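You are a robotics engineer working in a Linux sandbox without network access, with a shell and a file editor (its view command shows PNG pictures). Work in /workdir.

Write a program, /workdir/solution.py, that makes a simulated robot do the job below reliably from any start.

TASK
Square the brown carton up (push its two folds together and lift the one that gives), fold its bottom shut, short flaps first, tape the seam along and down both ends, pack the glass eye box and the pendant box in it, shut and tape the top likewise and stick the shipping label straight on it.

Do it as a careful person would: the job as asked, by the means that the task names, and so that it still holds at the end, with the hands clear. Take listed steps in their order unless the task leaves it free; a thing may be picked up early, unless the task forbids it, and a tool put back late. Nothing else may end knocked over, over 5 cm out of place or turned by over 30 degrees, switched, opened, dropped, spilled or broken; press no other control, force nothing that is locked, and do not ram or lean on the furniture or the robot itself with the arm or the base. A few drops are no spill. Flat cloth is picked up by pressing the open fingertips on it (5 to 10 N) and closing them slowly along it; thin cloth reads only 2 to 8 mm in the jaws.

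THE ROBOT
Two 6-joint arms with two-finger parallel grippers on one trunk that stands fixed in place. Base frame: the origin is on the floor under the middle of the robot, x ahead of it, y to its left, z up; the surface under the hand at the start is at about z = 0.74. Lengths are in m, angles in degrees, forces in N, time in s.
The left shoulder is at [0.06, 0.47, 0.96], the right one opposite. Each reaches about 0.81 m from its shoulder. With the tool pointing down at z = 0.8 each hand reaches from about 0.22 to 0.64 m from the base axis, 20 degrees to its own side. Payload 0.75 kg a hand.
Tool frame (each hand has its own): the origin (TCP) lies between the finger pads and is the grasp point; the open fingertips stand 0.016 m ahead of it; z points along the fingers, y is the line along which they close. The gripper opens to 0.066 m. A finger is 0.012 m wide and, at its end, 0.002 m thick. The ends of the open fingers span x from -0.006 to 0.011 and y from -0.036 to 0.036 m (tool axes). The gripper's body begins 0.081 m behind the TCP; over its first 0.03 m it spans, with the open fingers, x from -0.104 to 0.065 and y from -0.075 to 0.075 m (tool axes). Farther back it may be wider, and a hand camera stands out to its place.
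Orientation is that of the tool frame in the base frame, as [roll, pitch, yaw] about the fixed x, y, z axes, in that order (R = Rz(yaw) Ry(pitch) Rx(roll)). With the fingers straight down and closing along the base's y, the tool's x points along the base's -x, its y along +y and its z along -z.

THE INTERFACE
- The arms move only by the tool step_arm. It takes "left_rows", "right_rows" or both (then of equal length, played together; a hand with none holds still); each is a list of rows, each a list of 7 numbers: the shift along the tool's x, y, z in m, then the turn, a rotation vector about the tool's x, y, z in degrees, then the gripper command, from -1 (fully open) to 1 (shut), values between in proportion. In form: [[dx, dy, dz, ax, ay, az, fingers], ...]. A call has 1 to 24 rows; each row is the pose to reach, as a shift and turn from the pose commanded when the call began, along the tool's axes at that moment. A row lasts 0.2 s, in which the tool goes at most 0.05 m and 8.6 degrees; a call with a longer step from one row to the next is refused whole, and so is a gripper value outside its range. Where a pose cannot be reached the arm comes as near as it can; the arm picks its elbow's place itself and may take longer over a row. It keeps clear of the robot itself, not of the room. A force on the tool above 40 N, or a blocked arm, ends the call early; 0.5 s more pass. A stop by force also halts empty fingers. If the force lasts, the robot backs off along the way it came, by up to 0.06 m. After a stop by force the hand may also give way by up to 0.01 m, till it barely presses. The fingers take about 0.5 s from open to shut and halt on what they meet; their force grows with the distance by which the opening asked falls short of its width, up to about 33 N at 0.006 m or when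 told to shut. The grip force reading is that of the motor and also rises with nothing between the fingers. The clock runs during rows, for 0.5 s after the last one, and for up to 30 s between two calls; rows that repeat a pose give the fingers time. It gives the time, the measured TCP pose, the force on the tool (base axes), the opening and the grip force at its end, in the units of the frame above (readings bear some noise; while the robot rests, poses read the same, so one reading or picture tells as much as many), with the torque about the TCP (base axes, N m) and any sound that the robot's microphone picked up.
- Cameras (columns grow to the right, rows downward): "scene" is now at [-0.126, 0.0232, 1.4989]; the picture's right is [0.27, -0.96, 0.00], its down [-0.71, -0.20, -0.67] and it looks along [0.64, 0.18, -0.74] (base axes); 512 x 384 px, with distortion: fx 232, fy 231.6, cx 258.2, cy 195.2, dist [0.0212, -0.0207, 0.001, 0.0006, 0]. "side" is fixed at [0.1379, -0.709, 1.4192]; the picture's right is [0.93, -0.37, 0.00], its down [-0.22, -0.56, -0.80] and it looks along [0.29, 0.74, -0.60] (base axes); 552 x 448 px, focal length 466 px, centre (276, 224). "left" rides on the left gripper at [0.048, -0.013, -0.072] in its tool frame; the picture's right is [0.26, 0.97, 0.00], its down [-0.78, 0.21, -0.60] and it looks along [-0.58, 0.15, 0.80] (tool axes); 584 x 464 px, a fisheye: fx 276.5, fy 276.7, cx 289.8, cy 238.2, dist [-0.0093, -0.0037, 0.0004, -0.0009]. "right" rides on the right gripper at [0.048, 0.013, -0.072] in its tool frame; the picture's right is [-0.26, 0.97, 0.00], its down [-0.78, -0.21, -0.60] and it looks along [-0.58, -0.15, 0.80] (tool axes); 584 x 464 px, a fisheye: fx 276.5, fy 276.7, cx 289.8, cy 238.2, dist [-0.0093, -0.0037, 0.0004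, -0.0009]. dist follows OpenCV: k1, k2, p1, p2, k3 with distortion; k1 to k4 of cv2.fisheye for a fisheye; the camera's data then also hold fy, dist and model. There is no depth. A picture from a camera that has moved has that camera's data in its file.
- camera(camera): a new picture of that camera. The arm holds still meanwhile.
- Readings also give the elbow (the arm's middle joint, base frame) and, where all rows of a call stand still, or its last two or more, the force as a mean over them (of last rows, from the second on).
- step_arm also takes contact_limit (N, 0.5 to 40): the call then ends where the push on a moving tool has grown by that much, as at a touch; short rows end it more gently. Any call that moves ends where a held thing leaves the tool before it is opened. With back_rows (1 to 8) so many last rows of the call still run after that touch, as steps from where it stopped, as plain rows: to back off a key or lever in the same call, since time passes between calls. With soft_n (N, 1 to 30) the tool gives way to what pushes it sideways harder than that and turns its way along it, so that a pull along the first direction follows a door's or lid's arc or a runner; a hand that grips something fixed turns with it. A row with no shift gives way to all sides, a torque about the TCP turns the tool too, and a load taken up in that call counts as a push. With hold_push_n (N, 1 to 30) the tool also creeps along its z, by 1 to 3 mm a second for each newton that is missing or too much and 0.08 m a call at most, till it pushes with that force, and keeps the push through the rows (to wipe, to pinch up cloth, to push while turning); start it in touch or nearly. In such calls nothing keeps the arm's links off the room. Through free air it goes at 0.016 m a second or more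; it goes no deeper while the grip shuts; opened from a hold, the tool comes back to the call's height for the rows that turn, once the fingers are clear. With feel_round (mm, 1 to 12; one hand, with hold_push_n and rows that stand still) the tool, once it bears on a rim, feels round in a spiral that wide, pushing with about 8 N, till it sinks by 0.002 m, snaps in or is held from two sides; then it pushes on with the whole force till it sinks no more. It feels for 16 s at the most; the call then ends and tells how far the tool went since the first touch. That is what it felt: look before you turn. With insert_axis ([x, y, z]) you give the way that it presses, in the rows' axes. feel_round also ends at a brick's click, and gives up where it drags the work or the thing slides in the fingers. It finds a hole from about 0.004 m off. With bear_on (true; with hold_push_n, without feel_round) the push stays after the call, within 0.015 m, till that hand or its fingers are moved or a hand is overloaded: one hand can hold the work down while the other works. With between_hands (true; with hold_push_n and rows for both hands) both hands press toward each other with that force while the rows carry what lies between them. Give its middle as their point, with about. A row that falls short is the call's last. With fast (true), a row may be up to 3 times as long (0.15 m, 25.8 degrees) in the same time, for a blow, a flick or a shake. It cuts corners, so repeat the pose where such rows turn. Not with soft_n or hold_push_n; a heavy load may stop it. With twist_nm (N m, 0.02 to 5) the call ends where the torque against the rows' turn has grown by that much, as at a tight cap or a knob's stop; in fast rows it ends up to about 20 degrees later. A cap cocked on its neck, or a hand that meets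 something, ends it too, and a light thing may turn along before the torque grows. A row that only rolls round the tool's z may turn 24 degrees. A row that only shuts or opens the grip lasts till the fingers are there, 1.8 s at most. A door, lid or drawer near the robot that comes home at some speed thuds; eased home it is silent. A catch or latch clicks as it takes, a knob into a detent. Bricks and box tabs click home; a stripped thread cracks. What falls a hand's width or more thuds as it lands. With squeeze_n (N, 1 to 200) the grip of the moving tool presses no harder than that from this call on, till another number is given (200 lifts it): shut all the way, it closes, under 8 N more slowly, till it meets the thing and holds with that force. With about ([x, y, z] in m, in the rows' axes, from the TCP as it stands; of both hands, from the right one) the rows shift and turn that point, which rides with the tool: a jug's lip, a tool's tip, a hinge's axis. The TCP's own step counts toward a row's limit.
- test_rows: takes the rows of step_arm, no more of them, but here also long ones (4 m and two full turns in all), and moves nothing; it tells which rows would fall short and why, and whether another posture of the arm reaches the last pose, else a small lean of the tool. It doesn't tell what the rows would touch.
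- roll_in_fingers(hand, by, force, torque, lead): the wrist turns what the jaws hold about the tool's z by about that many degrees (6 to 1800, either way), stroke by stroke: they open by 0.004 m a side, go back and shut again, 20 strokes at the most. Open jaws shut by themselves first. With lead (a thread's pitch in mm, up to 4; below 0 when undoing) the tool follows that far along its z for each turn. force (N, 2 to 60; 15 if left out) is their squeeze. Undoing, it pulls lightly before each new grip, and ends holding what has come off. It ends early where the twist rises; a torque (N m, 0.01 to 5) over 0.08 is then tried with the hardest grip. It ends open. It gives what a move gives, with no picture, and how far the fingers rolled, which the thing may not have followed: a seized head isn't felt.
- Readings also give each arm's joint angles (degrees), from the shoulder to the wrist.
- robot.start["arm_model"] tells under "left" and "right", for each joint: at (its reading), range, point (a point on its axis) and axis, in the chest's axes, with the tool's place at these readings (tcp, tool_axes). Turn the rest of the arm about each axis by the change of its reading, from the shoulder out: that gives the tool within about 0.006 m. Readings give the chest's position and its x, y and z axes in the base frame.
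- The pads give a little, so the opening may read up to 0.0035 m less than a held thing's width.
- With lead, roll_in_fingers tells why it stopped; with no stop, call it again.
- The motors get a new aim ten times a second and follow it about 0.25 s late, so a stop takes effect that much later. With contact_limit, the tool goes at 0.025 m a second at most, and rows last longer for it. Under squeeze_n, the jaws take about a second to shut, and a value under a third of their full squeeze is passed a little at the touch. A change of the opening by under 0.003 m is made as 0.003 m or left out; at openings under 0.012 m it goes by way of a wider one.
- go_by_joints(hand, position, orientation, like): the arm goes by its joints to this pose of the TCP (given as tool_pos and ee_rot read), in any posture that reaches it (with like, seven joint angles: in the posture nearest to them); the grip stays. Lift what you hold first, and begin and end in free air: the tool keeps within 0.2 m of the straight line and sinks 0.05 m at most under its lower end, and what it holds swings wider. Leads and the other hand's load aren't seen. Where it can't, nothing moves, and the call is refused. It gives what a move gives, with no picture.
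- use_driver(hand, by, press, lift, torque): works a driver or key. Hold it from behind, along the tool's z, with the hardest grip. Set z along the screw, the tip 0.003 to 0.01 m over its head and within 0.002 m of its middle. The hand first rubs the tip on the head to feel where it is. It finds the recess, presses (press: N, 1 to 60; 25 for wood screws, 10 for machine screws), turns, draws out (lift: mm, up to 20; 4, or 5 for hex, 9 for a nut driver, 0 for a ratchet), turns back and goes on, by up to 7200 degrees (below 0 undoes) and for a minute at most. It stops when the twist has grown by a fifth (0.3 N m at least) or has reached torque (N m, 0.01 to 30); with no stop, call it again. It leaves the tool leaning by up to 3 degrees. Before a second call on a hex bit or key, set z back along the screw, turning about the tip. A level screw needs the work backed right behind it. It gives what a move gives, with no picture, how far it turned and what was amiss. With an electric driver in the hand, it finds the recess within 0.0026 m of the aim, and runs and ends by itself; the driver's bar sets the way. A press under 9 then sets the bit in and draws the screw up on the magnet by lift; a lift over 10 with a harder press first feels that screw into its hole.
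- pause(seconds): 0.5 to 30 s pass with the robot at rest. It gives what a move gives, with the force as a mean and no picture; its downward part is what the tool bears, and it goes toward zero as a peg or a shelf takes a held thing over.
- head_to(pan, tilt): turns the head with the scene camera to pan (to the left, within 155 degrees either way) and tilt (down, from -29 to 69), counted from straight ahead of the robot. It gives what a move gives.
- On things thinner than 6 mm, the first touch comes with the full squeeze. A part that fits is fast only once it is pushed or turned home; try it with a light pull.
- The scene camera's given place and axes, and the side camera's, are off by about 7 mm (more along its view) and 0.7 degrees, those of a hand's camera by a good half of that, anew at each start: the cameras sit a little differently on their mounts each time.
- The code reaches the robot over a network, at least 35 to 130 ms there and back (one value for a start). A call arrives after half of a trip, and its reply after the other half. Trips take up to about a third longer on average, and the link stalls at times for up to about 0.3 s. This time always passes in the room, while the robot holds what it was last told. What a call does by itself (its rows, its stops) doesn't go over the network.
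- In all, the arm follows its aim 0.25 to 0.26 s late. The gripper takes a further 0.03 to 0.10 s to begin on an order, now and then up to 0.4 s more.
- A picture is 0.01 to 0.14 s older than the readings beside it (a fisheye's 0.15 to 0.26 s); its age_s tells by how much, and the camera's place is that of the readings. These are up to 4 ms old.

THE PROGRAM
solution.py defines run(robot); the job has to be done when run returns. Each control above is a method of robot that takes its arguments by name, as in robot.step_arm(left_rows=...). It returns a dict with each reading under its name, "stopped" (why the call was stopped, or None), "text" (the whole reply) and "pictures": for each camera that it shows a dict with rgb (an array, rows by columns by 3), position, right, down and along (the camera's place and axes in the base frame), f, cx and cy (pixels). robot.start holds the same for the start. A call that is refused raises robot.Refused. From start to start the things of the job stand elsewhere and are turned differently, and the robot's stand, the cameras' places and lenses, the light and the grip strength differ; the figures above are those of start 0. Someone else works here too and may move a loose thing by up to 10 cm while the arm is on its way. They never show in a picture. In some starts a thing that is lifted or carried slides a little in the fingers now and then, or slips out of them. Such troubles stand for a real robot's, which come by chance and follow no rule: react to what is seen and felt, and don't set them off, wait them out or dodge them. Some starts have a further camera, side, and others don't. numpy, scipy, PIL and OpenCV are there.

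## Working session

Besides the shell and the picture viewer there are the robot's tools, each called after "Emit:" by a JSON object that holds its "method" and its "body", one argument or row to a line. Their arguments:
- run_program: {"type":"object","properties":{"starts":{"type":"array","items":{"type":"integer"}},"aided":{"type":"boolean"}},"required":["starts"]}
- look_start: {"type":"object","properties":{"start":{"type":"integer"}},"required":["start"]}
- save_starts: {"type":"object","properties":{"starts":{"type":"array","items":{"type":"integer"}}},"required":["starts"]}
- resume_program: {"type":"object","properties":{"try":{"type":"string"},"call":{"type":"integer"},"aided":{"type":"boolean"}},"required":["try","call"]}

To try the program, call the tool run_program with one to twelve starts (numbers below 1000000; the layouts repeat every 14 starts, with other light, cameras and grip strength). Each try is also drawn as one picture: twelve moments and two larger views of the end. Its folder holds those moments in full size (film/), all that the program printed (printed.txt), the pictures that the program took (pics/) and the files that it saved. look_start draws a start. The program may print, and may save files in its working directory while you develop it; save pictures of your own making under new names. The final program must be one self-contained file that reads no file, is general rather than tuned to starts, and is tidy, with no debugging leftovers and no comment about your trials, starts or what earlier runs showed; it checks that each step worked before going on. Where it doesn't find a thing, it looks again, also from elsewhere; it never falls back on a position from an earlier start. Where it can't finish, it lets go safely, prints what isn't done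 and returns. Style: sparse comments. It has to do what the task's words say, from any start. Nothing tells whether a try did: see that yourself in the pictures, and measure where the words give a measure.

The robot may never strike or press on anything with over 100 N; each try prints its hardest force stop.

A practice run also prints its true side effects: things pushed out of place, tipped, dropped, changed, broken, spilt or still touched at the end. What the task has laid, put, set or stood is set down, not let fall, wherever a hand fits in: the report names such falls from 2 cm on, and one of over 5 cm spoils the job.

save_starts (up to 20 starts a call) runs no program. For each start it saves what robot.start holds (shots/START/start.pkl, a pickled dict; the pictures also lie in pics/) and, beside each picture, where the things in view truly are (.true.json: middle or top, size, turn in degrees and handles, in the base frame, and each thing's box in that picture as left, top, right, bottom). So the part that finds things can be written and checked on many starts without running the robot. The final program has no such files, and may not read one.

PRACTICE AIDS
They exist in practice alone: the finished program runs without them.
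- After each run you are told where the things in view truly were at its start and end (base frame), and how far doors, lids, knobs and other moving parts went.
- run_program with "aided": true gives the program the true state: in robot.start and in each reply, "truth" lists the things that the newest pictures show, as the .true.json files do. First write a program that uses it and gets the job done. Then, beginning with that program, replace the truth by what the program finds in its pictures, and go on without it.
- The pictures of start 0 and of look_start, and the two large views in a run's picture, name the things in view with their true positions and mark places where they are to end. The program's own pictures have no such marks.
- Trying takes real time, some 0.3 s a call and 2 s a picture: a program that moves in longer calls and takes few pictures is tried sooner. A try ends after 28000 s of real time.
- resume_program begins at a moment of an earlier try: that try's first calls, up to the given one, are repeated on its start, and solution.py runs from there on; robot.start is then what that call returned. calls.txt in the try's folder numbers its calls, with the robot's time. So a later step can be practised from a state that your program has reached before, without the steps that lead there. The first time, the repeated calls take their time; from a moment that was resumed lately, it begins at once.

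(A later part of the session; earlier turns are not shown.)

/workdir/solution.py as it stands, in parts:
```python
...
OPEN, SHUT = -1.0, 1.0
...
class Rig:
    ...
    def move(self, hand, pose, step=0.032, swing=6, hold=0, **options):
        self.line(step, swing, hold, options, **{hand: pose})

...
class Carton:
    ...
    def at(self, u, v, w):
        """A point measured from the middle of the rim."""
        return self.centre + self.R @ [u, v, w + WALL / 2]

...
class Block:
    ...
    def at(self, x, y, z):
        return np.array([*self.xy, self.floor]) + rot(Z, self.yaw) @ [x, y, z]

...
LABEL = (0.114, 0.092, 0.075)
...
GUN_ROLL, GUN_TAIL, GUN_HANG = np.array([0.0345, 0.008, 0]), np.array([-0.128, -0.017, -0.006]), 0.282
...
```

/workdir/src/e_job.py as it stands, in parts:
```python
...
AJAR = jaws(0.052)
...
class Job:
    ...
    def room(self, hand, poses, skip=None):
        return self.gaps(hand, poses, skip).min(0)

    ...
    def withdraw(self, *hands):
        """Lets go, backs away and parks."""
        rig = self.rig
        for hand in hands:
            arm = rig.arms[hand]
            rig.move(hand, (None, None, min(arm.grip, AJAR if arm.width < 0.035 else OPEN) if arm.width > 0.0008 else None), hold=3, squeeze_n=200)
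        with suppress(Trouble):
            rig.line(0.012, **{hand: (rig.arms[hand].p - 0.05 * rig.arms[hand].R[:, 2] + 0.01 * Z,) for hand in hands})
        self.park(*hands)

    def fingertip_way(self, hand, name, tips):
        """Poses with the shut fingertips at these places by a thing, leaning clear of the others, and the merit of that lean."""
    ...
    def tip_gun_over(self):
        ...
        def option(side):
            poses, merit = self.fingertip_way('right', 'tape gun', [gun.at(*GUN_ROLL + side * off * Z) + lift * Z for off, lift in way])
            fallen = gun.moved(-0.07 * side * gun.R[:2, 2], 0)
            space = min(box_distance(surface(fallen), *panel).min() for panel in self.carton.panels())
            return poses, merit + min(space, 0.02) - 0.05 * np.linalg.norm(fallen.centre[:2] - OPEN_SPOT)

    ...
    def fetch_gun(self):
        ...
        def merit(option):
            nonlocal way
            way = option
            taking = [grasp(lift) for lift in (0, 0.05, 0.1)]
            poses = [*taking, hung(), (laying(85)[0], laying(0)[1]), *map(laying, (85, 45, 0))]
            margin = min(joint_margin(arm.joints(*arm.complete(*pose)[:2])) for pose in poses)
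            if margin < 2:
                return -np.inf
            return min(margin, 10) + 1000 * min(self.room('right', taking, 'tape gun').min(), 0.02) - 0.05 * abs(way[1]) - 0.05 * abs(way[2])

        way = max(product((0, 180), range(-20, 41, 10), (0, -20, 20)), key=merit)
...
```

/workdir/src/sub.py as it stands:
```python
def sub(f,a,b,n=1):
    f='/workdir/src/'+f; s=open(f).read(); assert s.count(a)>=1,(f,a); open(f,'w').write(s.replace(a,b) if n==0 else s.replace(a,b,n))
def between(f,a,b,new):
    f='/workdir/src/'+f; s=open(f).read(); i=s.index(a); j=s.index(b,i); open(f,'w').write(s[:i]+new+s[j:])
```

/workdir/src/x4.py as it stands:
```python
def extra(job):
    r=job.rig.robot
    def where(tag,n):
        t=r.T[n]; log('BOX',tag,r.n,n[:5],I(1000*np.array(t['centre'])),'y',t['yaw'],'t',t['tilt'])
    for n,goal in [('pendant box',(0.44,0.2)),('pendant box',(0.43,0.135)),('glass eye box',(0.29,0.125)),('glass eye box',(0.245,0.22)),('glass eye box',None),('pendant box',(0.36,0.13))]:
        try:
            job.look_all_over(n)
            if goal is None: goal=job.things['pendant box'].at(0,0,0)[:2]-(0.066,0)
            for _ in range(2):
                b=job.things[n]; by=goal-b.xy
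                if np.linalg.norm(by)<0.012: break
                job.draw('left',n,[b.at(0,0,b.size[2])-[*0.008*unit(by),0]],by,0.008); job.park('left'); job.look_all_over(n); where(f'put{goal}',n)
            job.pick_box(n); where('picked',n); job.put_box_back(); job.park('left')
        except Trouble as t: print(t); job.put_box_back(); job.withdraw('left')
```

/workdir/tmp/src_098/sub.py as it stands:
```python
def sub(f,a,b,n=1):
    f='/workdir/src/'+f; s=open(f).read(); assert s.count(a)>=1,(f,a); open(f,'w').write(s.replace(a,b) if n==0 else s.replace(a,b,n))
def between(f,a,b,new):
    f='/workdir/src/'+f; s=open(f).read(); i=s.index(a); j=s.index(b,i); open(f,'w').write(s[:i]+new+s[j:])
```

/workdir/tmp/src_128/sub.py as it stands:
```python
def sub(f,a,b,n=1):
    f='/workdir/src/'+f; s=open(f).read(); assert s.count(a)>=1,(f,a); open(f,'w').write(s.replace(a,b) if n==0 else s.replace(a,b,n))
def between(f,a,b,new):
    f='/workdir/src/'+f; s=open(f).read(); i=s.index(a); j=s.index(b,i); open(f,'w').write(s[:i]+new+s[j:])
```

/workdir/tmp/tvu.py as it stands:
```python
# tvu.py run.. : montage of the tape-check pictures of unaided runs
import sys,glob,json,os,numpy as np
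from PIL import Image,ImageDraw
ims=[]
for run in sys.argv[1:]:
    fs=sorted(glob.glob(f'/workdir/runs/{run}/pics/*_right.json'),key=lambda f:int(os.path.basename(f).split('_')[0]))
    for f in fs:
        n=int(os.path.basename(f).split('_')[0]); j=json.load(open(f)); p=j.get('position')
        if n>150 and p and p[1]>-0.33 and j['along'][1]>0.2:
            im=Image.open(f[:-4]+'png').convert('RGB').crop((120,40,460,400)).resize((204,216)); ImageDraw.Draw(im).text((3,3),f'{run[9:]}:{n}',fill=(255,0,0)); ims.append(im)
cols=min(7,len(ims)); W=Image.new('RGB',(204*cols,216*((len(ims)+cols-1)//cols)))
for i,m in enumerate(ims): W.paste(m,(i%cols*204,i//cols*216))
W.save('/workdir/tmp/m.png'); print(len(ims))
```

```bash
cd /workdir/src; a=$(grep -n "def dab" e_job.py | cut -d: -f1); b=$(grep -n -- "- packing" e_job.py | cut -d: -f1); sed -n "${a},${b}p" e_job.py;  a=$(grep -n -- "- labelling" e_job.py | cut -d: -f1); b=$(grep -n "def let_go" e_job.py | cut -d: -f1); sed -n "${a},${b}p" e_job.py
```

```text
    def dab(self, w, wall):
        """Taps the roller on the end wall, since rolling up it would twist the gun out of the jaws."""
        self.roll((wall + 0.014, self.corner[1], WALL_DIP), (wall + 0.014, w, WALL_DIP), step=0.014)
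        heard = self.roll((wall - 0.017, w, WALL_DIP), step=0.02)
        self.peek('press')
        return heard

    def roll_on_top(self, to, unloaded):
        """Rolls along the seam, bearing down harder if the arm has given way too little for the tape to stick."""
        u, w, dip = self.corner
        w -= 1.3 * np.clip(ROLLER_PRESS - (self.rig.right.rise() - unloaded), 0, 0.005)
        self.note('PRESS', round(1000 * (self.rig.right.rise() - unloaded), 1), round(1000 * (ON_TOP - w), 1))
        return self.roll((u - 0.003, w, dip), (to, w, dip))

    def lay_tape(self, twist):
        """Lays a strip from halfway down the right end wall to past the middle of the seam; it rips as it is laid."""
        rig, (lowest, *heights) = self.rig, DABS
        self.roll((ON_WALL + 0.012, lowest - 0.006, WALL_DIP), (ON_WALL + 0.005, lowest, WALL_DIP), step=0.012)
        self.weigh_gun()
        heard, wall = self.dab(lowest, ON_WALL - 0.009), self.roller_reached()
        if 'rip' not in heard + ''.join(self.dab(w, wall) for w in heights):
            raise Trouble('the tape did not take on the end wall')
        self.sag[TOP_DIP] = self.sag[TOP_DIP] + twist * self.carton.R[:, 1]
        clear, landing, above = wall + 0.013, self.roller_reached() - 0.02, ON_TOP + 0.012
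        heard = self.roll((clear, self.corner[1], WALL_DIP), (clear, above, 50), (landing, above, 70))
        self.peek('hop')
        unloaded = rig.right.rise()
        heard += self.roll((landing, ON_TOP - 0.014, TOP_DIP))
        self.peek('down')
        heard += self.roll_on_top(0.025, unloaded)
        self.peek('top')
        if self.roller_reached() > 0.042 or 'rip' not in heard:
            raise Trouble('the tape did not come over the rim')
        rig.shift('left', self.carton.R @ [-0.01, 0, 0.03])
        rig.shift('left', self.carton.R @ [-0.12, 0, 0.06])
        heard += self.roll_on_top(-0.03, unloaded)
        cut = self.roll((-0.03, ON_TOP + 0.01, TOP_DIP), (0.01, 0.05, TOP_DIP), (0.10, 0.06, TOP_DIP), step=0.012)
        if 'snap' in heard or 'snap' not in cut:
            raise Trouble('the tape did not tear off where it should')
        self.roll(BESIDE, step=0.014)

    def check_tape(self):
        """Looks for the strip on the seam and on the end wall; it is redder than the card beside it."""
        carton = self.look()
        self.travel(right=(carton.at(0.15, 0, 0.05), carton.R @ tool(180, 22), OPEN))
        self.rig.pause(0.5)
        view = self.eyes.view('right')
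        self.note('TAPEVIEW', self.rig.robot.n)
        if view is None: return

        def redness(u, w, asides):
            rgb = view.read(view.pixels([carton.at(u + by, v, w + by) for v in asides for by in (-0.002, 0, 0.002)]))
            return np.median(rgb[:, 0] / (rgb[:, 1] + 0.01))

        places = [(u, CARD / 2) for u in (0.01, 0.05, 0.09)] + [(HALF_LONG + CARD / 2, w) for w in (-0.012, -0.025)]
        gains = [redness(*place, (-0.009, -0.006, 0.006, 0.009)) / redness(*place, (-0.055, -0.045, 0.045, 0.055)) for place in places]
        self.note('GAINS', *np.round(gains, 2))
        if np.less(gains, (1.1, 1.1, 1.1, 1.06, 1.04)).any():
            raise Trouble('the tape does not cover the seam and the end')

    def tape_half(self):
        twists = cycle((0.003, -0.002, 0.009))  # how far the taps may turn the roller off the seam

        def attempt():
            self.take_gun()
            self.bring_gun()
            self.lay_tape(next(twists))
            self.persist(self.return_gun, self.disarm, 5)
            self.check_tape()

        def recover():
            self.disarm()
            self.look()
            if has_moved(self.carton, self.carton.placed(TAPE_SPOT, TAPE_AZ)) or abs(self.carton.az - TAPE_AZ) > 6:
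                self.seat()
                self.to_tape_spot()
            self.seat()

        self.persist(attempt, recover, 8)

    # ------------------------------------------------------------ packing
    # ------------------------------------------------------------ labelling

    def take_label(self):
        """Pinches the end of the label that sticks out of the feeder and peels it off."""
        rig = self.rig

        def pinch(back, lift, grip=jaws(0.022)):
            feeder = self.things['label']
            return feeder.at(-LABEL[0] / 2 - back, 0, LABEL[2] + lift), tool(feeder.yaw, 73, -90), grip

        def attempt():
            self.bend_wrist('left', up=True)
            self.travel(left=pinch(0.04, 0.12))
            rig.settle('left', pinch(0.035, 0.007))
            rig.settle('left', pinch(0.001, 0.004), step=0.006)
            rig.grip(hold=4, left=SHUT)
            rig.move('left', pinch(0.006, 0.02, SHUT), step=0.005)
            rig.move('left', pinch(0.04, 0.05, SHUT), step=0.008)
            rig.move('left', pinch(0.07, 0.15, SHUT), step=0.012)
            rig.travel(left=self.holding_label(0.13))
            view = self.eyes.view()
            if view is None: return
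            spots = [self.things['label'].at(x, y, LABEL[2]) for x, y in product(np.linspace(-0.02, 0.04, 9), np.linspace(-0.035, 0.035, 9))]
            white = has_colour(view.read(view.pixels(spots)), 'white').mean()
            self.note('FEEDER', self.rig.robot.n, round(white, 2))
            if white > 0.3:
                raise Trouble('the label is still on the feeder')

        def look_for_it():
            self.park(*SIDE)
            self.look()
            self.things['label'] = self.find('label', [self.things['label']])

        look_for_it()
        self.persist(attempt, look_for_it)

    def holding_label(self, height, grip=SHUT, back=0.0):
        u = LABEL[0] / 2 - np.sqrt(LABEL[0] ** 2 - min(height, 0.06) ** 2) - back
        tilt = 62 if grip != SHUT else np.interp(height, (0.008, 0.04), (62, 73))
        return self.carton.at(u, LABEL_ASIDE, height + 0.002), self.carton.R @ tool(0, tilt, -90), grip

    def stick_label(self):
        """Lays the label along the far flap, free end first, and presses it down all over."""
        rig, carton, holding = self.rig, self.look(), self.holding_label

        def pressing(u, height, aside=0.0):
            return by_tip(carton.at(u, LABEL_ASIDE + aside, height), carton.R @ tool(90, 10), jaws(0.022))

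        rig.settle('left', holding(0.07))
        rig.play({'left': [holding(height) for height in np.linspace(0.07, 0.01, 15)]})
        rig.travel(right=pressing(0.032, 0.06))
        rig.move('right', pressing(0.032, 0.015))
        rig.press('right', pressing(0.032, -0.003), 0.007)
        ajar = jaws(0.014)
        rig.grip(left=ajar)
        rig.move('left', holding(0.014, ajar, 0.02), step=0.004)
        rig.move('left', holding(0.03, ajar, 0.05), step=0.008)
        rig.move('left', holding(0.16, ajar, 0.07))
        self.park('left')
        depth = (rig.right.p - pressing(0, 0)[0])[2]
        spots = [(0.034 * u, 0.028 * v) for u, v in ((1, 0), (0, 0), (-1, 0), (-1, 1), (0, 1), (1, 1), (1, 0), (1, -1), (0, -1), (-1, -1))]
        rig.play({'right': [pressing(u, height, aside) for u, aside in spots
                            for height in (0.012, 0.012, 0.002, depth, depth, depth, 0.002, 0.012)]})
        rig.shift('right', 0.1 * Z)
        self.park('right')
        self.snap()
        self.check_label()

    def check_label(self):
        carton, view = self.look(), self.eyes.view()
        if view is None: return
        grid = np.array(list(product(np.arange(-0.09, 0.09, 0.002), np.arange(-0.03, 0.08, 0.002))))
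        white = grid[has_colour(view.read(view.pixels([carton.at(u, v, CARD / 2) for u, v in grid])), 'white')]
        if len(white) < 600:
            raise Trouble('the label is not on the carton')
        angle = cv2.minAreaRect(np.float32(1000 * white))[2]
        self.note('LABEL', len(white), angle)
        if abs(wrap(angle, 90)) > 12:
            raise Trouble('the label lies askew')

    def let_go(self):
```

```bash
cd /workdir/src; cat > /tmp/ed.py <<'E'
from sub import *
f='e_job.py'
sub(f,'''            rig.move(hand, (None, None, min(arm.grip, AJAR if arm.width < 0.035 else OPEN) if arm.width > 0.0008 else None), hold=3, squeeze_n=200)
''','''            grip = min(arm.grip, AJAR if arm.width < 0.035 else OPEN) if arm.width > 0.0008 else None
            rig.move(hand, (None, None, grip), hold=3, squeeze_n=200)
''')
sub(f,'''            return min(margin, 10) + 1000 * min(self.room('right', taking, 'tape gun').min(), 0.02) - 0.05 * abs(way[1]) - 0.05 * abs(way[2])
''','''            room = self.room('right', taking, 'tape gun').min()
            return min(margin, 10) + 1000 * min(room, 0.02) - 0.05 * abs(way[1]) - 0.05 * abs(way[2])
''')
sub(f,'''            spots = [self.things['label'].at(x, y, LABEL[2]) for x, y in product(np.linspace(-0.02, 0.04, 9), np.linspace(-0.035, 0.035, 9))]
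''','''            grid = product(np.linspace(-0.02, 0.04, 9), np.linspace(-0.035, 0.035, 9))
            spots = [self.things['label'].at(x, y, LABEL[2]) for x, y in grid]
''')
sub(f,'''            poses, merit = self.fingertip_way('right', 'tape gun', [gun.at(*GUN_ROLL + side * off * Z) + lift * Z for off, lift in way])
''','''            tips = [gun.at(*GUN_ROLL + side * off * Z) + lift * Z for off, lift in way]
            poses, merit = self.fingertip_way('right', 'tape gun', tips)
''')
E
PYTHONPATH=. python3 /tmp/ed.py; python3 final.py; awk 'length>135{print FILENAME": "FNR": "length}' ../solution.py; grep -n "def draw_box_out" -A62 ../solution.py; W=200 ./dr 'NOTHING' | head; python3 final.py; cp ../solution.py ../tmp/final_131.py
```

```text
/workdir/solution.py 2084 lines, longest 140
../solution.py: 557: 136
../solution.py: 760: 136
../solution.py: 1194: 139
../solution.py: 1204: 140
../solution.py: 2029: 139
1842:    def draw_box_out(self, name):
1843-        """Slides a box away from what stands close by; tells whether that was needed and possible."""
1844-        box = self.things[name]
1845-        others = self.obstacles(skip=name)
1846-
1847-        def space(by, height=box.size[2]):
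1848-            points = surface(replace(box.moved(by, 0), size=(*box.size[:2], height)))
1849-            return min(box_distance(points, *panel).min() for panel in others)
1850-
1851-        def merit(by):
1852-            x, y = box.xy + by
1853-            scrapes = min(space(by * t) for t in (0.15, 0.3, 0.5, 0.75)) < min(space(0), 0.01) - 0.002
1854-            return min(space(by, 0.17), 0.075) - 0.15 * np.linalg.norm(by) - (scrapes or not (0.28 < x < 0.55 and y < 0.42))
1855-
1856-        by = max((far * rot(Z, angle)[:2, 0] for far in (0.04, 0.07, 0.1, 0.14) for angle in range(0, 360, 15)), key=merit)
1857-        spots = [box.at(part * box.size[0], 0, box.size[2]) - [*0.008 * unit(by), 0] for part in (0, -0.3, 0.3)]
1858-        if box.floor > TABLE or merit(by) < space(0, 0.17) + 0.003 or not self.draw('left', name, spots, by, 0.005):
1859-            return False
1860-        self.park('left')
1861-        self.look_all_over(name)
1862-        return True
1863-
1864-    def pick_box(self, name):
1865-        """Takes a box across its width, leaning the hand away from whatever stands close by."""
1866-        rig = self.rig
1867-
1868-        def grasp(way, lift=0.0):
1869-            box, (flip, lean, tilt, along) = self.things[name], way
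1870-            Q = rot(Z, box.yaw + flip) @ rot(X, lean)
1871-            p = box.at(0, 0, box.size[2] - BOX_BITE) + along * Q[:, 0] + 0.004 * sin(lean) * Q[:, 1]
1872-            return p + lift * Z + min(lift, 0.03) * (Q[:, 2] - Z), Q @ tool(0, tilt), OPEN
1873-
1874-        def merit(way):
1875-            poses = [grasp(way, z) for z in (0, 0.02, 0.04, 0.07, 0.11, 0.16, 0.22)]
1876-            if min(joint_margin(rig.left.joints(*rig.left.complete(*pose)[:2])) for pose in poses) < 5:
1877-                return -1
1878-            crowding = (np.maximum(0.016 - self.gaps('left', poses, name).min(1), 0) ** 2).sum() / 0.012
1879-            return -crowding - 0.0003 * abs(way[1]) - 0.0003 * abs(way[2] - PACK_TILT) - 0.1 * abs(way[3] - 0.008)
1880-
1881-        def reach():
1882-            nonlocal way
1883-            ways = list(product((0, 180), (-14, -7, 0, 7, 14), (18, PACK_TILT, 34), (-0.008, 0.008)))
1884-            way = max(ways, key=merit)
1885-            if merit(way) < -0.016 and self.draw_box_out(name):
1886-                way = max(ways, key=merit)
1887-            self.travel(left=grasp(way, 0.22))
1888-            rig.move('left', grasp(way, 0.07))
1889-
1890-        way = None
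1891-        self.close_in(name, 'left', reach, lambda: rig.settle('left', grasp(way, 0.04)))
1892-        rig.settle('left', grasp(way, 0.03))
1893-        rig.settle('left', grasp(way), step=0.008)
1894-        rig.move('left', (None, None, SHUT), hold=7, squeeze_n=BOX_SQUEEZE)
1895-        self.check_box(name)
1896-        self.box_taken_at = rig.left.p, rig.left.R
1897-        rig.shift('left', 0.03 * Z, step=0.008)
1898-        rig.shift('left', 0.19 * Z, step=0.025)
1899-        self.check_box(name)
1900-        return way[3]
1901-
1902-    def put_box_back(self):
1903-        rig = self.rig
1904-        if self.box_taken_at and rig.left.width > 0.03:
/workdir/solution.py 2084 lines, longest 140bash: ./dr: No such file or directory
```

```bash
cd /workdir; W=120 ./dr '9:[a-z_]*|10:[a-z_]*' | head -20; cd src; python3 final.py; cmp ../solution.py ../tmp/final_131.py && echo same
```

```text
[0]  9:pick_box: L glass eye box=-14@434 10:pick_box: L pendant box=-20@470, L label=6@466, 
[1]  9:pick_box: L glass eye box=-16@435 10:pick_box: L pendant box=-13@471, 
[2]  9:pick_box: L glass eye box=-24@435, L platform=10@431 10:pick_box: L pendant box=-19@471 
[3]  9:pick_box: L glass eye box=-14@431 10:pick_box: L pendant box=-12@467, 
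[4]  9:pick_box: L glass eye box=-15@435 10:pick_box: L pendant box=-19@471, L label=5@467 
[5]  9:pick_box: L glass eye box=-15@431 10:pick_box: L pendant box=-14@467, 
[6]  9:pick_box: L glass eye box=-15@430 10:pick_box: L pendant box=-14@466, 
[7]  9:pick_box: L glass eye box=-16@434 10:pick_box: L pendant box=-14@470, 
[8]  9:pick_box: L glass eye box=-24@434 10:pick_box: L pendant box=-17@470, L label=-0@468, 
[9]  9:pick_box: L glass eye box=-25@430 10:pick_box: L pendant box=-14@466, L platform=10@464 
[10]  9:pick_box: L glass eye box=-13@432 10:pick_box: L pendant box=-16@468, L label=0@464, 
[11]  9:pick_box: L glass eye box=-22@433 10:pick_box: L pendant box=-20@460, L label=0@479 
[12]  9:pick_box: L glass eye box=-14@434 10:pick_box: L pendant box=-17@470, L label=-0@468, 
[13]  9:pick_box: L glass eye box=-18@433, L platform=8@431 10:pick_box: L pendant box=-20@469, L label=0@465 
/workdir/solution.py 2084 lines, longest 140
same
```

Emit:
{"method": "run_program", "body": {
  "starts": [72,73,74,75,76,77]
}}

```text
start 72: the program ran to its end; ended at 1411 s after 723 calls; force stops 0; side effects: none; picture: runs/131_start72/film.png
truly, at the start (base frame, m): brown carton middle [0.308, 0.085, 0.742], turned -88.0 degrees; glass eye box middle [0.254, 0.326, 0.765], turned -88.0 degrees; brown carton inside top [0.271, 0.084, 0.836], turned -88.0 degrees; pendant box middle [0.361, 0.31, 0.76], turned -102.0 degrees; shipping label middle [0.508, 0.294, 0.815], turned -114.0 degrees; brown carton left wall middle [0.307, 0.097, 0.749], turned to 2.0 degrees (shut 90.0, open 0.0); brown carton left bottom flap middle [0.221, 0.095, 0.749], turned to 0.0 degrees (shut 90.0, open 0.0); brown carton front bottom flap middle [0.218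, 0.082, 0.742], turned to 0.0 degrees (shut 90.0, open 0.0); brown carton left top flap middle [0.394, 0.1, 0.749], turned to 0.0 degrees (shut 90.0, open 0.0); brown carton back wall middle [0.313, -0.1, 0.752], turned to 178.0 degrees (shut 90.0, open 0.0); brown carton front top flap middle [0.398, 0.087, 0.742], turned to 0.0 degrees (shut 90.0, open 0.0); brown carton back bottom flap middle [0.223, -0.103, 0.752], turned to 0.0 degrees (shut 90.0, open 0.0); brown carton back top flap middle [0.403, -0.098, 0.752], turned to 0.0 degrees (shut 90.0, open 0.0); label feeder middle [0.531, 0.284, 0.777], turned -114.0 degrees; red tape gun middle [0.414, -0.314, 0.769], turned 3.0 degrees
truly, at the end (base frame, m): brown carton middle [0.433, -0.012, 0.785], turned -44.0 degrees; glass eye box middle [0.328, -0.056, 0.772], turned 54.0 degrees; brown carton inside top [0.368, -0.079, 0.748], turned -44.0 degrees; pendant box middle [0.391, -0.11, 0.767], turned 46.0 degrees; shipping label middle [0.402, -0.052, 0.83], turned -134.0 degrees; brown carton back top flap middle [0.338, -0.117, 0.828], turned to 89.9 degrees (shut 90.0, open 0.0); red tape gun middle [0.414, -0.313, 0.769], turned 3.0 degrees; brown carton back wall middle [0.306, -0.151, 0.785], turned to 91.7 degrees (shut 90.0, open 0.0); brown carton right top flap middle [0.412, -0.124, 0.824], turned to 90.0 degrees (shut 90.0, open 0.0); brown carton right wall middle [0.446, -0.156, 0.785], turned to 88.3 degrees (shut 90.0, open 0.0); label feeder middle [0.531, 0.284, 0.777], turned -114.0 degrees; brown carton left top flap middle [0.327, -0.039, 0.824], turned to 90.0 degrees (shut 90.0, open 0.0); brown carton back bottom flap middle [0.338, -0.117, 0.742], turned to 90.0 degrees (shut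 90.0, open 0.0); brown carton front top flap middle [0.401, -0.045, 0.828], turned to 90.2 degrees (shut 90.0, open 0.0); brown carton right bottom flap middle [0.412, -0.124, 0.745], turned to 89.7 degrees (shut 90.0, open 0.0); brown carton left wall middle [0.293, -0.007, 0.785], turned to 88.3 degrees (shut 90.0, open 0.0)
truly, parts that move: brown carton left wall turns from 90 (shut) to 0 (open) degrees: 2 at the start, 2 to 135 on the way, 88.3 at the end; brown carton left bottom flap turns from 90 (shut) to 0 (open) degrees: 0 at the start, -41.9 to 94.9 on the way, 89.7 at the end; brown carton front bottom flap turns from 90 (shut) to 0 (open) degrees: 0 at the start, -1.5 to 90.3 on the way, 90 at the end; brown carton left top flap turns from 90 (shut) to 0 (open) degrees: 0 at the start, -40.9 to 94.4 on the way, 90 at the end; brown carton back wall turns from 90 (shut) to 0 (open) degrees: 178 at the start, 45 to 178 on the way, 91.7 at the end; brown carton front top flap turns from 90 (shut) to 0 (open) degrees: 0 at the start, -3.4 to 90.3 on the way, 90.2 at the end; brown carton back bottom flap turns from 90 (shut) to 0 (open) degrees: 0 at the start, -4.6 to 90.3 on the way, 90 at the end; brown carton back top flap turns from 90 (shut) to 0 (open) degrees: 0 at the start, -5.5 to 90.3 on the way, 89.9 at the end
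The carton is packed, taped and labelled.

start 73: the program ran to its end; ended at 1387 s after 734 calls; force stops 0; side effects: none; picture: runs/131_start73/film.png
truly, at the start (base frame, m): brown carton middle [0.408, -0.042, 0.742], turned -76.0 degrees; glass eye box middle [0.307, 0.154, 0.765], turned -81.0 degrees; brown carton inside top [0.372, -0.051, 0.836], turned -76.0 degrees; pendant box middle [0.402, 0.176, 0.76], turned -92.0 degrees; shipping label middle [0.559, 0.195, 0.815], turned -115.0 degrees; brown carton left bottom flap middle [0.321, -0.05, 0.749], turned to 0.0 degrees (shut 90.0, open 0.0); brown carton front bottom flap middle [0.32, -0.063, 0.742], turned to 0.0 degrees (shut 90.0, open 0.0); brown carton left wall middle [0.405, -0.03, 0.749], turned to 2.0 degrees (shut 90.0, open 0.0); brown carton back bottom flap middle [0.364, -0.243, 0.752], turned to 0.0 degrees (shut 90.0, open 0.0); brown carton left top flap middle [0.489, -0.01, 0.749], turned to 0.0 degrees (shut 90.0, open 0.0); brown carton back wall middle [0.451, -0.222, 0.752], turned to 178.0 degrees (shut 90.0, open 0.0); brown carton front top flap middle [0.495, -0.021, 0.742], turned to 0.0 degrees (shut 90.0, open 0.0); label feeder middle [0.583, 0.184, 0.777], turned -115.0 degrees; brown carton back top flap middle [0.539, -0.201, 0.752], turned to 0.0 degrees (shut 90.0, open 0.0)
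truly, at the end (base frame, m): brown carton middle [0.439, -0.009, 0.785], turned -44.0 degrees; glass eye box middle [0.328, -0.055, 0.772], turned -132.0 degrees; brown carton inside top [0.373, -0.077, 0.748], turned -44.0 degrees; pendant box middle [0.391, -0.111, 0.767], turned -134.0 degrees; shipping label middle [0.411, -0.049, 0.83], turned -135.0 degrees; brown carton back top flap middle [0.344, -0.115, 0.828], turned to 89.9 degrees (shut 90.0, open 0.0); brown carton back wall middle [0.312, -0.148, 0.785], turned to 91.8 degrees (shut 90.0, open 0.0); brown carton right top flap middle [0.417, -0.121, 0.824], turned to 89.9 degrees (shut 90.0, open 0.0); brown carton right wall middle [0.452, -0.153, 0.785], turned to 88.2 degrees (shut 90.0, open 0.0); brown carton left top flap middle [0.333, -0.036, 0.824], turned to 89.9 degrees (shut 90.0, open 0.0); brown carton front top flap middle [0.406, -0.043, 0.828], turned to 90.2 degrees (shut 90.0, open 0.0); brown carton back bottom flap middle [0.344, -0.115, 0.742], turned to 90.0 degrees (shut 90.0, open 0.0); brown carton right bottom flap middle [0.417, -0.121, 0.745], turned to 89.7 degrees (shut 90.0, open 0.0); red tape gun middle [0.574, -0.439, 0.769], turned 11.0 degrees; brown carton left wall middle [0.299, -0.004, 0.785], turned to 88.2 degrees (shut 90.0, open 0.0); label feeder middle [0.583, 0.184, 0.777], turned -115.0 degrees
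truly, parts that move: brown carton left bottom flap turns from 90 (shut) to 0 (open) degrees: 0 at the start, -41.2 to 95.7 on the way, 89.7 at the end; brown carton front bottom flap turns from 90 (shut) to 0 (open) degrees: 0 at the start, -2 to 90.4 on the way, 90 at the end; brown carton left wall turns from 90 (shut) to 0 (open) degrees: 2 at the start, 2 to 135 on the way, 88.2 at the end; brown carton back bottom flap turns from 90 (shut) to 0 (open) degrees: 0 at the start, -5.1 to 90.3 on the way, 90 at the end; brown carton left top flap turns from 90 (shut) to 0 (open) degrees: 0 at the start, -40.4 to 96.3 on the way, 89.9 at the end; brown carton back wall turns from 90 (shut) to 0 (open) degrees: 178 at the start, 45 to 178 on the way, 91.8 at the end; brown carton front top flap turns from 90 (shut) to 0 (open) degrees: 0 at the start, -3.4 to 90.4 on the way, 90.2 at the end; brown carton back top flap turns from 90 (shut) to 0 (open) degrees: 0 at the start, -6.3 to 90.3 on the way, 89.9 at the end
The carton is packed, taped and labelled.

start 74: the program ran to its end; ended at 1431 s after 768 calls; force stops 0; side effects: none; picture: runs/131_start74/film.png
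truly, at the start (base frame, m): brown carton middle [0.392, -0.062, 0.742], turned -97.0 degrees; glass eye box middle [0.315, 0.233, 0.765], turned -82.0 degrees; brown carton inside top [0.355, -0.058, 0.836], turned -97.0 degrees; pendant box middle [0.407, 0.163, 0.76], turned -105.0 degrees; shipping label middle [0.53, 0.163, 0.815], turned -98.0 degrees; brown carton left bottom flap middle [0.308, -0.039, 0.749], turned to 0.0 degrees (shut 90.0, open 0.0); brown carton front bottom flap middle [0.303, -0.051, 0.742], turned to 0.0 degrees (shut 90.0, open 0.0); brown carton left wall middle [0.394, -0.05, 0.749], turned to 2.0 degrees (shut 90.0, open 0.0); label feeder middle [0.556, 0.16, 0.777], turned -98.0 degrees; brown carton back bottom flap middle [0.279, -0.234, 0.752], turned to 0.0 degrees (shut 90.0, open 0.0); brown carton left top flap middle [0.479, -0.061, 0.749], turned to 0.0 degrees (shut 90.0, open 0.0); brown carton back wall middle [0.369, -0.246, 0.752], turned to 178.0 degrees (shut 90.0, open 0.0); brown carton front top flap middle [0.482, -0.074, 0.742], turned to 0.0 degrees (shut 90.0, open 0.0); brown carton back top flap middle [0.458, -0.257, 0.752], turned to 0.0 degrees (shut 90.0, open 0.0)
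truly, at the end (base frame, m): brown carton middle [0.44, -0.001, 0.785], turned -41.0 degrees; glass eye box middle [0.338, -0.05, 0.772], turned -127.0 degrees; brown carton inside top [0.378, -0.071, 0.748], turned -41.0 degrees; pendant box middle [0.388, -0.112, 0.767], turned -132.0 degrees; shipping label middle [0.408, -0.043, 0.83], turned -131.0 degrees; brown carton back top flap middle [0.35, -0.111, 0.828], turned to 89.9 degrees (shut 90.0, open 0.0); brown carton back wall middle [0.319, -0.146, 0.785], turned to 91.7 degrees (shut 90.0, open 0.0); brown carton right top flap middle [0.424, -0.114, 0.824], turned to 89.9 degrees (shut 90.0, open 0.0); red tape gun middle [0.485, -0.425, 0.769], turned 6.0 degrees; brown carton right wall middle [0.46, -0.144, 0.785], turned to 88.3 degrees (shut 90.0, open 0.0); brown carton left top flap middle [0.336, -0.033, 0.824], turned to 89.9 degrees (shut 90.0, open 0.0); brown carton back bottom flap middle [0.35, -0.111, 0.742], turned to 90.0 degrees (shut 90.0, open 0.0); brown carton front top flap middle [0.409, -0.036, 0.828], turned to 90.2 degrees (shut 90.0, open 0.0); brown carton right bottom flap middle [0.424, -0.114, 0.745], turned to 89.7 degrees (shut 90.0, open 0.0); label feeder middle [0.556, 0.16, 0.777], turned -98.0 degrees; brown carton left wall middle [0.299, -0.003, 0.785], turned to 88.3 degrees (shut 90.0, open 0.0)
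truly, parts that move: brown carton left bottom flap turns from 90 (shut) to 0 (open) degrees: 0 at the start, -40.7 to 95.6 on the way, 89.7 at the end; brown carton front bottom flap turns from 90 (shut) to 0 (open) degrees: 0 at the start, -0.2 to 90.4 on the way, 90 at the end; brown carton left wall turns from 90 (shut) to 0 (open) degrees: 2 at the start, 2 to 135 on the way, 88.3 at the end; brown carton back bottom flap turns from 90 (shut) to 0 (open) degrees: 0 at the start, -5.7 to 90.3 on the way, 90 at the end; brown carton left top flap turns from 90 (shut) to 0 (open) degrees: 0 at the start, -40.5 to 97.2 on the way, 89.9 at the end; brown carton back wall turns from 90 (shut) to 0 (open) degrees: 178 at the start, 45 to 178 on the way, 91.7 at the end; brown carton front top flap turns from 90 (shut) to 0 (open) degrees: 0 at the start, -4.3 to 90.4 on the way, 90.2 at the end; brown carton back top flap turns from 90 (shut) to 0 (open) degrees: 0 at the start, -6.4 to 90.3 on the way, 89.9 at the end
the right hand cannot reach [ 0.267 -0.277  0.889]; trying again
The carton is packed, taped and labelled.

start 75: the program ran to its end; ended at 1389 s after 727 calls; force stops 0; side effects: none; picture: runs/131_start75/film.png
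truly, at the start (base frame, m): brown carton middle [0.437, -0.006, 0.742], turned -107.0 degrees; glass eye box middle [0.294, 0.199, 0.765], turned 90.0 degrees; brown carton inside top [0.402, 0.005, 0.836], turned -107.0 degrees; pendant box middle [0.446, 0.246, 0.76], turned 51.0 degrees; shipping label middle [0.575, 0.215, 0.815], turned -75.0 degrees; brown carton left bottom flap middle [0.359, 0.032, 0.749], turned to 0.0 degrees (shut 90.0, open 0.0); brown carton front bottom flap middle [0.351, 0.021, 0.742], turned to 0.0 degrees (shut 90.0, open 0.0); brown carton left wall middle [0.441, 0.006, 0.749], turned to 2.0 degrees (shut 90.0, open 0.0); brown carton back bottom flap middle [0.297, -0.156, 0.752], turned to 0.0 degrees (shut 90.0, open 0.0); brown carton back wall middle [0.383, -0.183, 0.752], turned to 178.0 degrees (shut 90.0, open 0.0); brown carton left top flap middle [0.524, -0.02, 0.749], turned to 0.0 degrees (shut 90.0, open 0.0); brown carton front top flap middle [0.524, -0.033, 0.742], turned to 0.0 degrees (shut 90.0, open 0.0); brown carton back top flap middle [0.469, -0.209, 0.752], turned to 0.0 degrees (shut 90.0, open 0.0); label feeder middle [0.6, 0.222, 0.777], turned -75.0 degrees; red tape gun middle [0.52, -0.35, 0.769], turned 32.0 degrees
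truly, at the end (base frame, m): brown carton middle [0.439, -0.012, 0.785], turned -44.0 degrees; glass eye box middle [0.333, -0.059, 0.772], turned 50.0 degrees; brown carton inside top [0.374, -0.08, 0.748], turned -44.0 degrees; pendant box middle [0.39, -0.115, 0.767], turned -133.0 degrees; shipping label middle [0.404, -0.051, 0.83], turned -134.0 degrees; brown carton back top flap middle [0.345, -0.118, 0.828], turned to 90.0 degrees (shut 90.0, open 0.0); brown carton back wall middle [0.312, -0.152, 0.785], turned to 91.8 degrees (shut 90.0, open 0.0); brown carton right top flap middle [0.418, -0.124, 0.824], turned to 90.0 degrees (shut 90.0, open 0.0); brown carton right wall middle [0.453, -0.156, 0.785], turned to 88.2 degrees (shut 90.0, open 0.0); red tape gun middle [0.52, -0.351, 0.769], turned 33.0 degrees; brown carton left top flap middle [0.333, -0.04, 0.824], turned to 90.0 degrees (shut 90.0, open 0.0); brown carton back bottom flap middle [0.345, -0.118, 0.742], turned to 90.0 degrees (shut 90.0, open 0.0); brown carton front top flap middle [0.406, -0.046, 0.828], turned to 90.2 degrees (shut 90.0, open 0.0); brown carton right bottom flap middle [0.418, -0.124, 0.745], turned to 89.7 degrees (shut 90.0, open 0.0); brown carton left wall middle [0.298, -0.008, 0.785], turned to 88.2 degrees (shut 90.0, open 0.0); brown carton left bottom flap middle [0.333, -0.04, 0.745], turned to 89.7 degrees (shut 90.0, open 0.0)
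truly, parts that move: brown carton left bottom flap turns from 90 (shut) to 0 (open) degrees: 0 at the start, -40.9 to 93.6 on the way, 89.7 at the end; brown carton front bottom flap turns from 90 (shut) to 0 (open) degrees: 0 at the start, -2 to 90.3 on the way, 90 at the end; brown carton left wall turns from 90 (shut) to 0 (open) degrees: 2 at the start, 2 to 135 on the way, 88.2 at the end; brown carton back bottom flap turns from 90 (shut) to 0 (open) degrees: 0 at the start, -5 to 90.2 on the way, 90 at the end; brown carton back wall turns from 90 (shut) to 0 (open) degrees: 178 at the start, 45 to 178 on the way, 91.8 at the end; brown carton left top flap turns from 90 (shut) to 0 (open) degrees: 0 at the start, -41.1 to 94.1 on the way, 90 at the end; brown carton front top flap turns from 90 (shut) to 0 (open) degrees: 0 at the start, -2.4 to 90.3 on the way, 90.2 at the end; brown carton back top flap turns from 90 (shut) to 0 (open) degrees: 0 at the start, -5.1 to 90.3 on the way, 90 at the end
The carton is packed, taped and labelled.

start 76: the program ran to its end; ended at 1380 s after 734 calls; force stops 0; side effects: none; picture: runs/131_start76/film.png
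truly, at the start (base frame, m): brown carton middle [0.439, -0.04, 0.742], turned -80.0 degrees; glass eye box middle [0.301, 0.217, 0.765], turned -85.0 degrees; brown carton inside top [0.403, -0.046, 0.836], turned -80.0 degrees; pendant box middle [0.383, 0.211, 0.76], turned -89.0 degrees; shipping label middle [0.496, 0.182, 0.815], turned -110.0 degrees; brown carton left bottom flap middle [0.352, -0.042, 0.749], turned to 0.0 degrees (shut 90.0, open 0.0); brown carton front bottom flap middle [0.35, -0.055, 0.742], turned to 0.0 degrees (shut 90.0, open 0.0); brown carton left wall middle [0.437, -0.028, 0.749], turned to 2.0 degrees (shut 90.0, open 0.0); label feeder middle [0.521, 0.173, 0.777], turned -110.0 degrees; brown carton back bottom flap middle [0.382, -0.237, 0.752], turned to 0.0 degrees (shut 90.0, open 0.0); brown carton left top flap middle [0.522, -0.013, 0.749], turned to 0.0 degrees (shut 90.0, open 0.0); brown carton front top flap middle [0.528, -0.025, 0.742], turned to 0.0 degrees (shut 90.0, open 0.0); brown carton back wall middle [0.47, -0.222, 0.752], turned to 178.0 degrees (shut 90.0, open 0.0); brown carton back top flap middle [0.559, -0.207, 0.752], turned to 0.0 degrees (shut 90.0, open 0.0); leaflet middle [0.747, -0.046, 0.873], turned -82.0 degrees
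truly, at the end (base frame, m): brown carton middle [0.439, -0.009, 0.785], turned -44.0 degrees; glass eye box middle [0.328, -0.056, 0.772], turned -131.0 degrees; brown carton inside top [0.374, -0.077, 0.748], turned -44.0 degrees; pendant box middle [0.381, -0.12, 0.767], turned -134.0 degrees; shipping label middle [0.407, -0.05, 0.83], turned -135.0 degrees; brown carton back top flap middle [0.345, -0.115, 0.828], turned to 90.0 degrees (shut 90.0, open 0.0); brown carton back wall middle [0.312, -0.148, 0.785], turned to 91.7 degrees (shut 90.0, open 0.0); brown carton right top flap middle [0.418, -0.121, 0.824], turned to 90.0 degrees (shut 90.0, open 0.0); brown carton right wall middle [0.453, -0.152, 0.785], turned to 88.3 degrees (shut 90.0, open 0.0); brown carton left top flap middle [0.333, -0.036, 0.824], turned to 90.0 degrees (shut 90.0, open 0.0); red tape gun middle [0.521, -0.39, 0.769], turned 14.0 degrees; brown carton front top flap middle [0.406, -0.042, 0.828], turned to 90.2 degrees (shut 90.0, open 0.0); brown carton back bottom flap middle [0.345, -0.115, 0.742], turned to 90.0 degrees (shut 90.0, open 0.0); brown carton right bottom flap middle [0.418, -0.121, 0.745], turned to 89.7 degrees (shut 90.0, open 0.0); label feeder middle [0.521, 0.173, 0.777], turned -110.0 degrees; brown carton left wall middle [0.298, -0.005, 0.785], turned to 88.3 degrees (shut 90.0, open 0.0)
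truly, parts that move: brown carton left bottom flap turns from 90 (shut) to 0 (open) degrees: 0 at the start, -40.7 to 95.2 on the way, 89.7 at the end; brown carton front bottom flap turns from 90 (shut) to 0 (open) degrees: 0 at the start, -2.3 to 90.4 on the way, 90 at the end; brown carton left wall turns from 90 (shut) to 0 (open) degrees: 2 at the start, 2 to 135 on the way, 88.3 at the end; brown carton back bottom flap turns from 90 (shut) to 0 (open) degrees: 0 at the start, -5 to 90.3 on the way, 90 at the end; brown carton left top flap turns from 90 (shut) to 0 (open) degrees: 0 at the start, -40.5 to 95.9 on the way, 90 at the end; brown carton front top flap turns from 90 (shut) to 0 (open) degrees: 0 at the start, -3.3 to 90.4 on the way, 90.2 at the end; brown carton back wall turns from 90 (shut) to 0 (open) degrees: 178 at the start, 45 to 178 on the way, 91.7 at the end; brown carton back top flap turns from 90 (shut) to 0 (open) degrees: 0 at the start, -6.7 to 90.3 on the way, 90 at the end
The carton is packed, taped and labelled.

start 77: the program ran to its end; ended at 1375 s after 734 calls; force stops 0; side effects: none; picture: runs/131_start77/film.png
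truly, at the start (base frame, m): brown carton middle [0.412, -0.028, 0.742], turned -90.0 degrees; glass eye box middle [0.28, 0.204, 0.765], turned -91.0 degrees; brown carton inside top [0.375, -0.028, 0.836], turned -90.0 degrees; pendant box middle [0.386, 0.237, 0.76], turned -66.0 degrees; shipping label middle [0.51, 0.18, 0.815], turned -90.0 degrees; brown carton left bottom flap middle [0.326, -0.015, 0.749], turned to 0.0 degrees (shut 90.0, open 0.0); brown carton front bottom flap middle [0.322, -0.028, 0.742], turned to 0.0 degrees (shut 90.0, open 0.0); brown carton left wall middle [0.412, -0.015, 0.749], turned to 2.0 degrees (shut 90.0, open 0.0); brown carton back bottom flap middle [0.322, -0.212, 0.752], turned to 0.0 degrees (shut 90.0, open 0.0); label feeder middle [0.536, 0.18, 0.777], turned -90.0 degrees; brown carton right bottom flap middle [0.326, -0.225, 0.745], turned to -0.0 degrees (shut 90.0, open 0.0); brown carton back wall middle [0.412, -0.212, 0.752], turned to 178.0 degrees (shut 90.0, open 0.0); brown carton left top flap middle [0.498, -0.015, 0.749], turned to 0.0 degrees (shut 90.0, open 0.0); brown carton right wall middle [0.412, -0.225, 0.745], turned to 2.0 degrees (shut 90.0, open 0.0); brown carton front top flap middle [0.502, -0.028, 0.742], turned to 0.0 degrees (shut 90.0, open 0.0); brown carton back top flap middle [0.502, -0.212, 0.752], turned to 0.0 degrees (shut 90.0, open 0.0)
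truly, at the end (base frame, m): brown carton middle [0.441, -0.01, 0.785], turned -44.0 degrees; glass eye box middle [0.327, -0.06, 0.772], turned -139.0 degrees; brown carton inside top [0.375, -0.077, 0.748], turned -44.0 degrees; pendant box middle [0.388, -0.117, 0.767], turned -135.0 degrees; shipping label middle [0.406, -0.043, 0.83], turned -135.0 degrees; brown carton back top flap middle [0.346, -0.115, 0.828], turned to 89.9 degrees (shut 90.0, open 0.0); brown carton back wall middle [0.313, -0.148, 0.785], turned to 91.8 degrees (shut 90.0, open 0.0); brown carton right top flap middle [0.419, -0.122, 0.824], turned to 90.0 degrees (shut 90.0, open 0.0); brown carton right wall middle [0.453, -0.154, 0.785], turned to 88.2 degrees (shut 90.0, open 0.0); red tape gun middle [0.481, -0.426, 0.769], turned 12.0 degrees; brown carton left top flap middle [0.335, -0.036, 0.824], turned to 90.0 degrees (shut 90.0, open 0.0); brown carton front top flap middle [0.408, -0.043, 0.828], turned to 90.2 degrees (shut 90.0, open 0.0); brown carton back bottom flap middle [0.346, -0.115, 0.742], turned to 90.0 degrees (shut 90.0, open 0.0); brown carton right bottom flap middle [0.419, -0.122, 0.745], turned to 89.7 degrees (shut 90.0, open 0.0); label feeder middle [0.536, 0.18, 0.777], turned -90.0 degrees; brown carton left wall middle [0.301, -0.004, 0.785], turned to 88.2 degrees (shut 90.0, open 0.0)
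truly, parts that move: brown carton left bottom flap turns from 90 (shut) to 0 (open) degrees: 0 at the start, -40.4 to 93.8 on the way, 89.7 at the end; brown carton front bottom flap turns from 90 (shut) to 0 (open) degrees: 0 at the start, -1.5 to 90.3 on the way, 90 at the end; brown carton left wall turns from 90 (shut) to 0 (open) degrees: 2 at the start, 2 to 135 on the way, 88.2 at the end; brown carton back bottom flap turns from 90 (shut) to 0 (open) degrees: 0 at the start, -5 to 90.3 on the way, 90 at the end; brown carton right bottom flap turns from 90 (shut) to 0 (open) degrees: -0 at the start, -40.3 to 93.7 on the way, 89.7 at the end; brown carton back wall turns from 90 (shut) to 0 (open) degrees: 178 at the start, 45 to 178 on the way, 91.8 at the end; brown carton left top flap turns from 90 (shut) to 0 (open) degrees: 0 at the start, -41.1 to 95.3 on the way, 90 at the end; brown carton right wall turns from 90 (shut) to 0 (open) degrees: 2 at the start, 2 to 135 on the way, 88.2 at the end
The carton is packed, taped and labelled.
```

```bash
cd /workdir; python3 tmp/tvu.py 131_start7{2,3,4,5,6,7}; grep -n "cannot reach" -B22 -A6 src/b_rig.py | sed -n 1,60p; grep -n pause runs/131_start74/calls.txt | awk '{printf "%s:%s ", $1,$2}' | cut -c1-700
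```

```text
24
35-        self.p, self.R = self.true_pose()
36-        self.sent, self.sent_is_exact = self.reading, False
37-
38-    def recalibrate(self, cal):
39-        q = self.joints(self.p, self.R)
40-        self.cal = cal
41-        self.p, self.R = self.pose(q)
42-
43-    def joints(self, p, R):
44-        q = inverse(self.name, p - self.cal[12:] / 1000, R, self.wrist_up)
45-        return None if q is None else q - self.cal[:6]
46-
47-    def pose(self, q):
48-        p, R = forward(self.name, q + self.cal[:6])[:2]
49-        return p + self.cal[12:] / 1000, R
50-
51-    def commands(self, path):
52-        """Leads each pose by what the joints will lose to their weight and friction."""
53-        last, slack, out = self.joints(self.p, self.R), self.slack, []
54-        for p, R, grip in path:
55-            q = self.joints(p, R)
56-            if joint_margin(q) < 0:
57:                raise Trouble(f'the {self.name} hand cannot reach {np.round(p, 3)}')
58-            if last is not None:
59-                slack = np.clip(slack + np.clip((q - last) / 0.15, -1, 1), -1, 1)
60-            last = q
61-            tcp, _, elbow, wrist = forward(self.name, q)
62-            load = sum(w * np.hypot(*(a - shoulder(self.name))[:2]) for w, a in ((8.8, elbow), (8.8, wrist), (4.9, tcp)))
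63-            lead = slack * [0.18, 0.23 + 0.06 * load, 0.52, 0.27, 0.27, 0.2] - [0, 0.15 + 0.1 * load, 0.5, 0, 0, 0]
--
198-            self.shift(hand, -0.003 * Z)
199-            if before - arm.tip()[2] < 0.0012 and arm.rise() > 0.002:
200-                return arm.true_pose()[0][2]
201-        raise Trouble(f'the {hand} hand found nothing to touch')
202-
203-    def press(self, hand, pose, depth=0.009):
204-        """Goes down onto a surface and sinks the aim this far below it, about a newton a millimetre."""
205-        arm = self.arms[hand]
206-        self.move(hand, pose, step=0.01)
207-        for _ in range(2):
208-            missing = depth - arm.rise()
209-            if abs(missing) > 0.0015:
210-                self.shift(hand, -missing * Z)
211-
212-    def joint_ways(self, pace=1.0, **targets):
213-        """The poses on the way to each hand's target, with the joints turning evenly."""
214-        ways, count = {}, 1
215-        for h, target in targets.items():
216-            arm = self.arms[h]
217-            p, R, grip = arm.complete(*target)
218-            start, end = arm.joints(arm.p, arm.R), arm.joints(p, R)
219-            if joint_margin(end) < 0:
220:                raise Trouble(f'the {h} hand cannot reach {np.round(p, 3)}')
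221-            ways[h] = arm.q if start is None else start, end, grip
222-            poses = [arm.pose(mix(*ways[h][:2], t)) for t in np.linspace(0, 1, 11)]
223-            for a, b in zip(poses, poses[1:]):
224-                rows = max(np.linalg.norm(a[0] - b[0]) / 0.035, np.linalg.norm(rotvec(a[1].T @ b[1])) / 6.5)
225-                count = max(count, 1 + int(max(10 * rows, np.abs(end - ways[h][0]).max() / 9) / pace))
226-        return {h: [(*self.arms[h].pose(mix(start, end, i / count)), grip) for i in range(1, count + 1)]
8:8:13.0 11:11:17.0 14:14:20.1 18:18:28.7 21:21:34.0 24:24:36.6 27:27:41.0 30:30:45.9 36:36:58.5 39:39:62.6 42:42:65.7 46:46:74.3 49:49:79.5 52:52:82.2 55:55:86.3 58:58:91.2 142:142:301.0 278:278:561.4 372:372:737.1 462:462:886.6 490:490:929.7 623:623:1167.2 719:719:1344.5 
```

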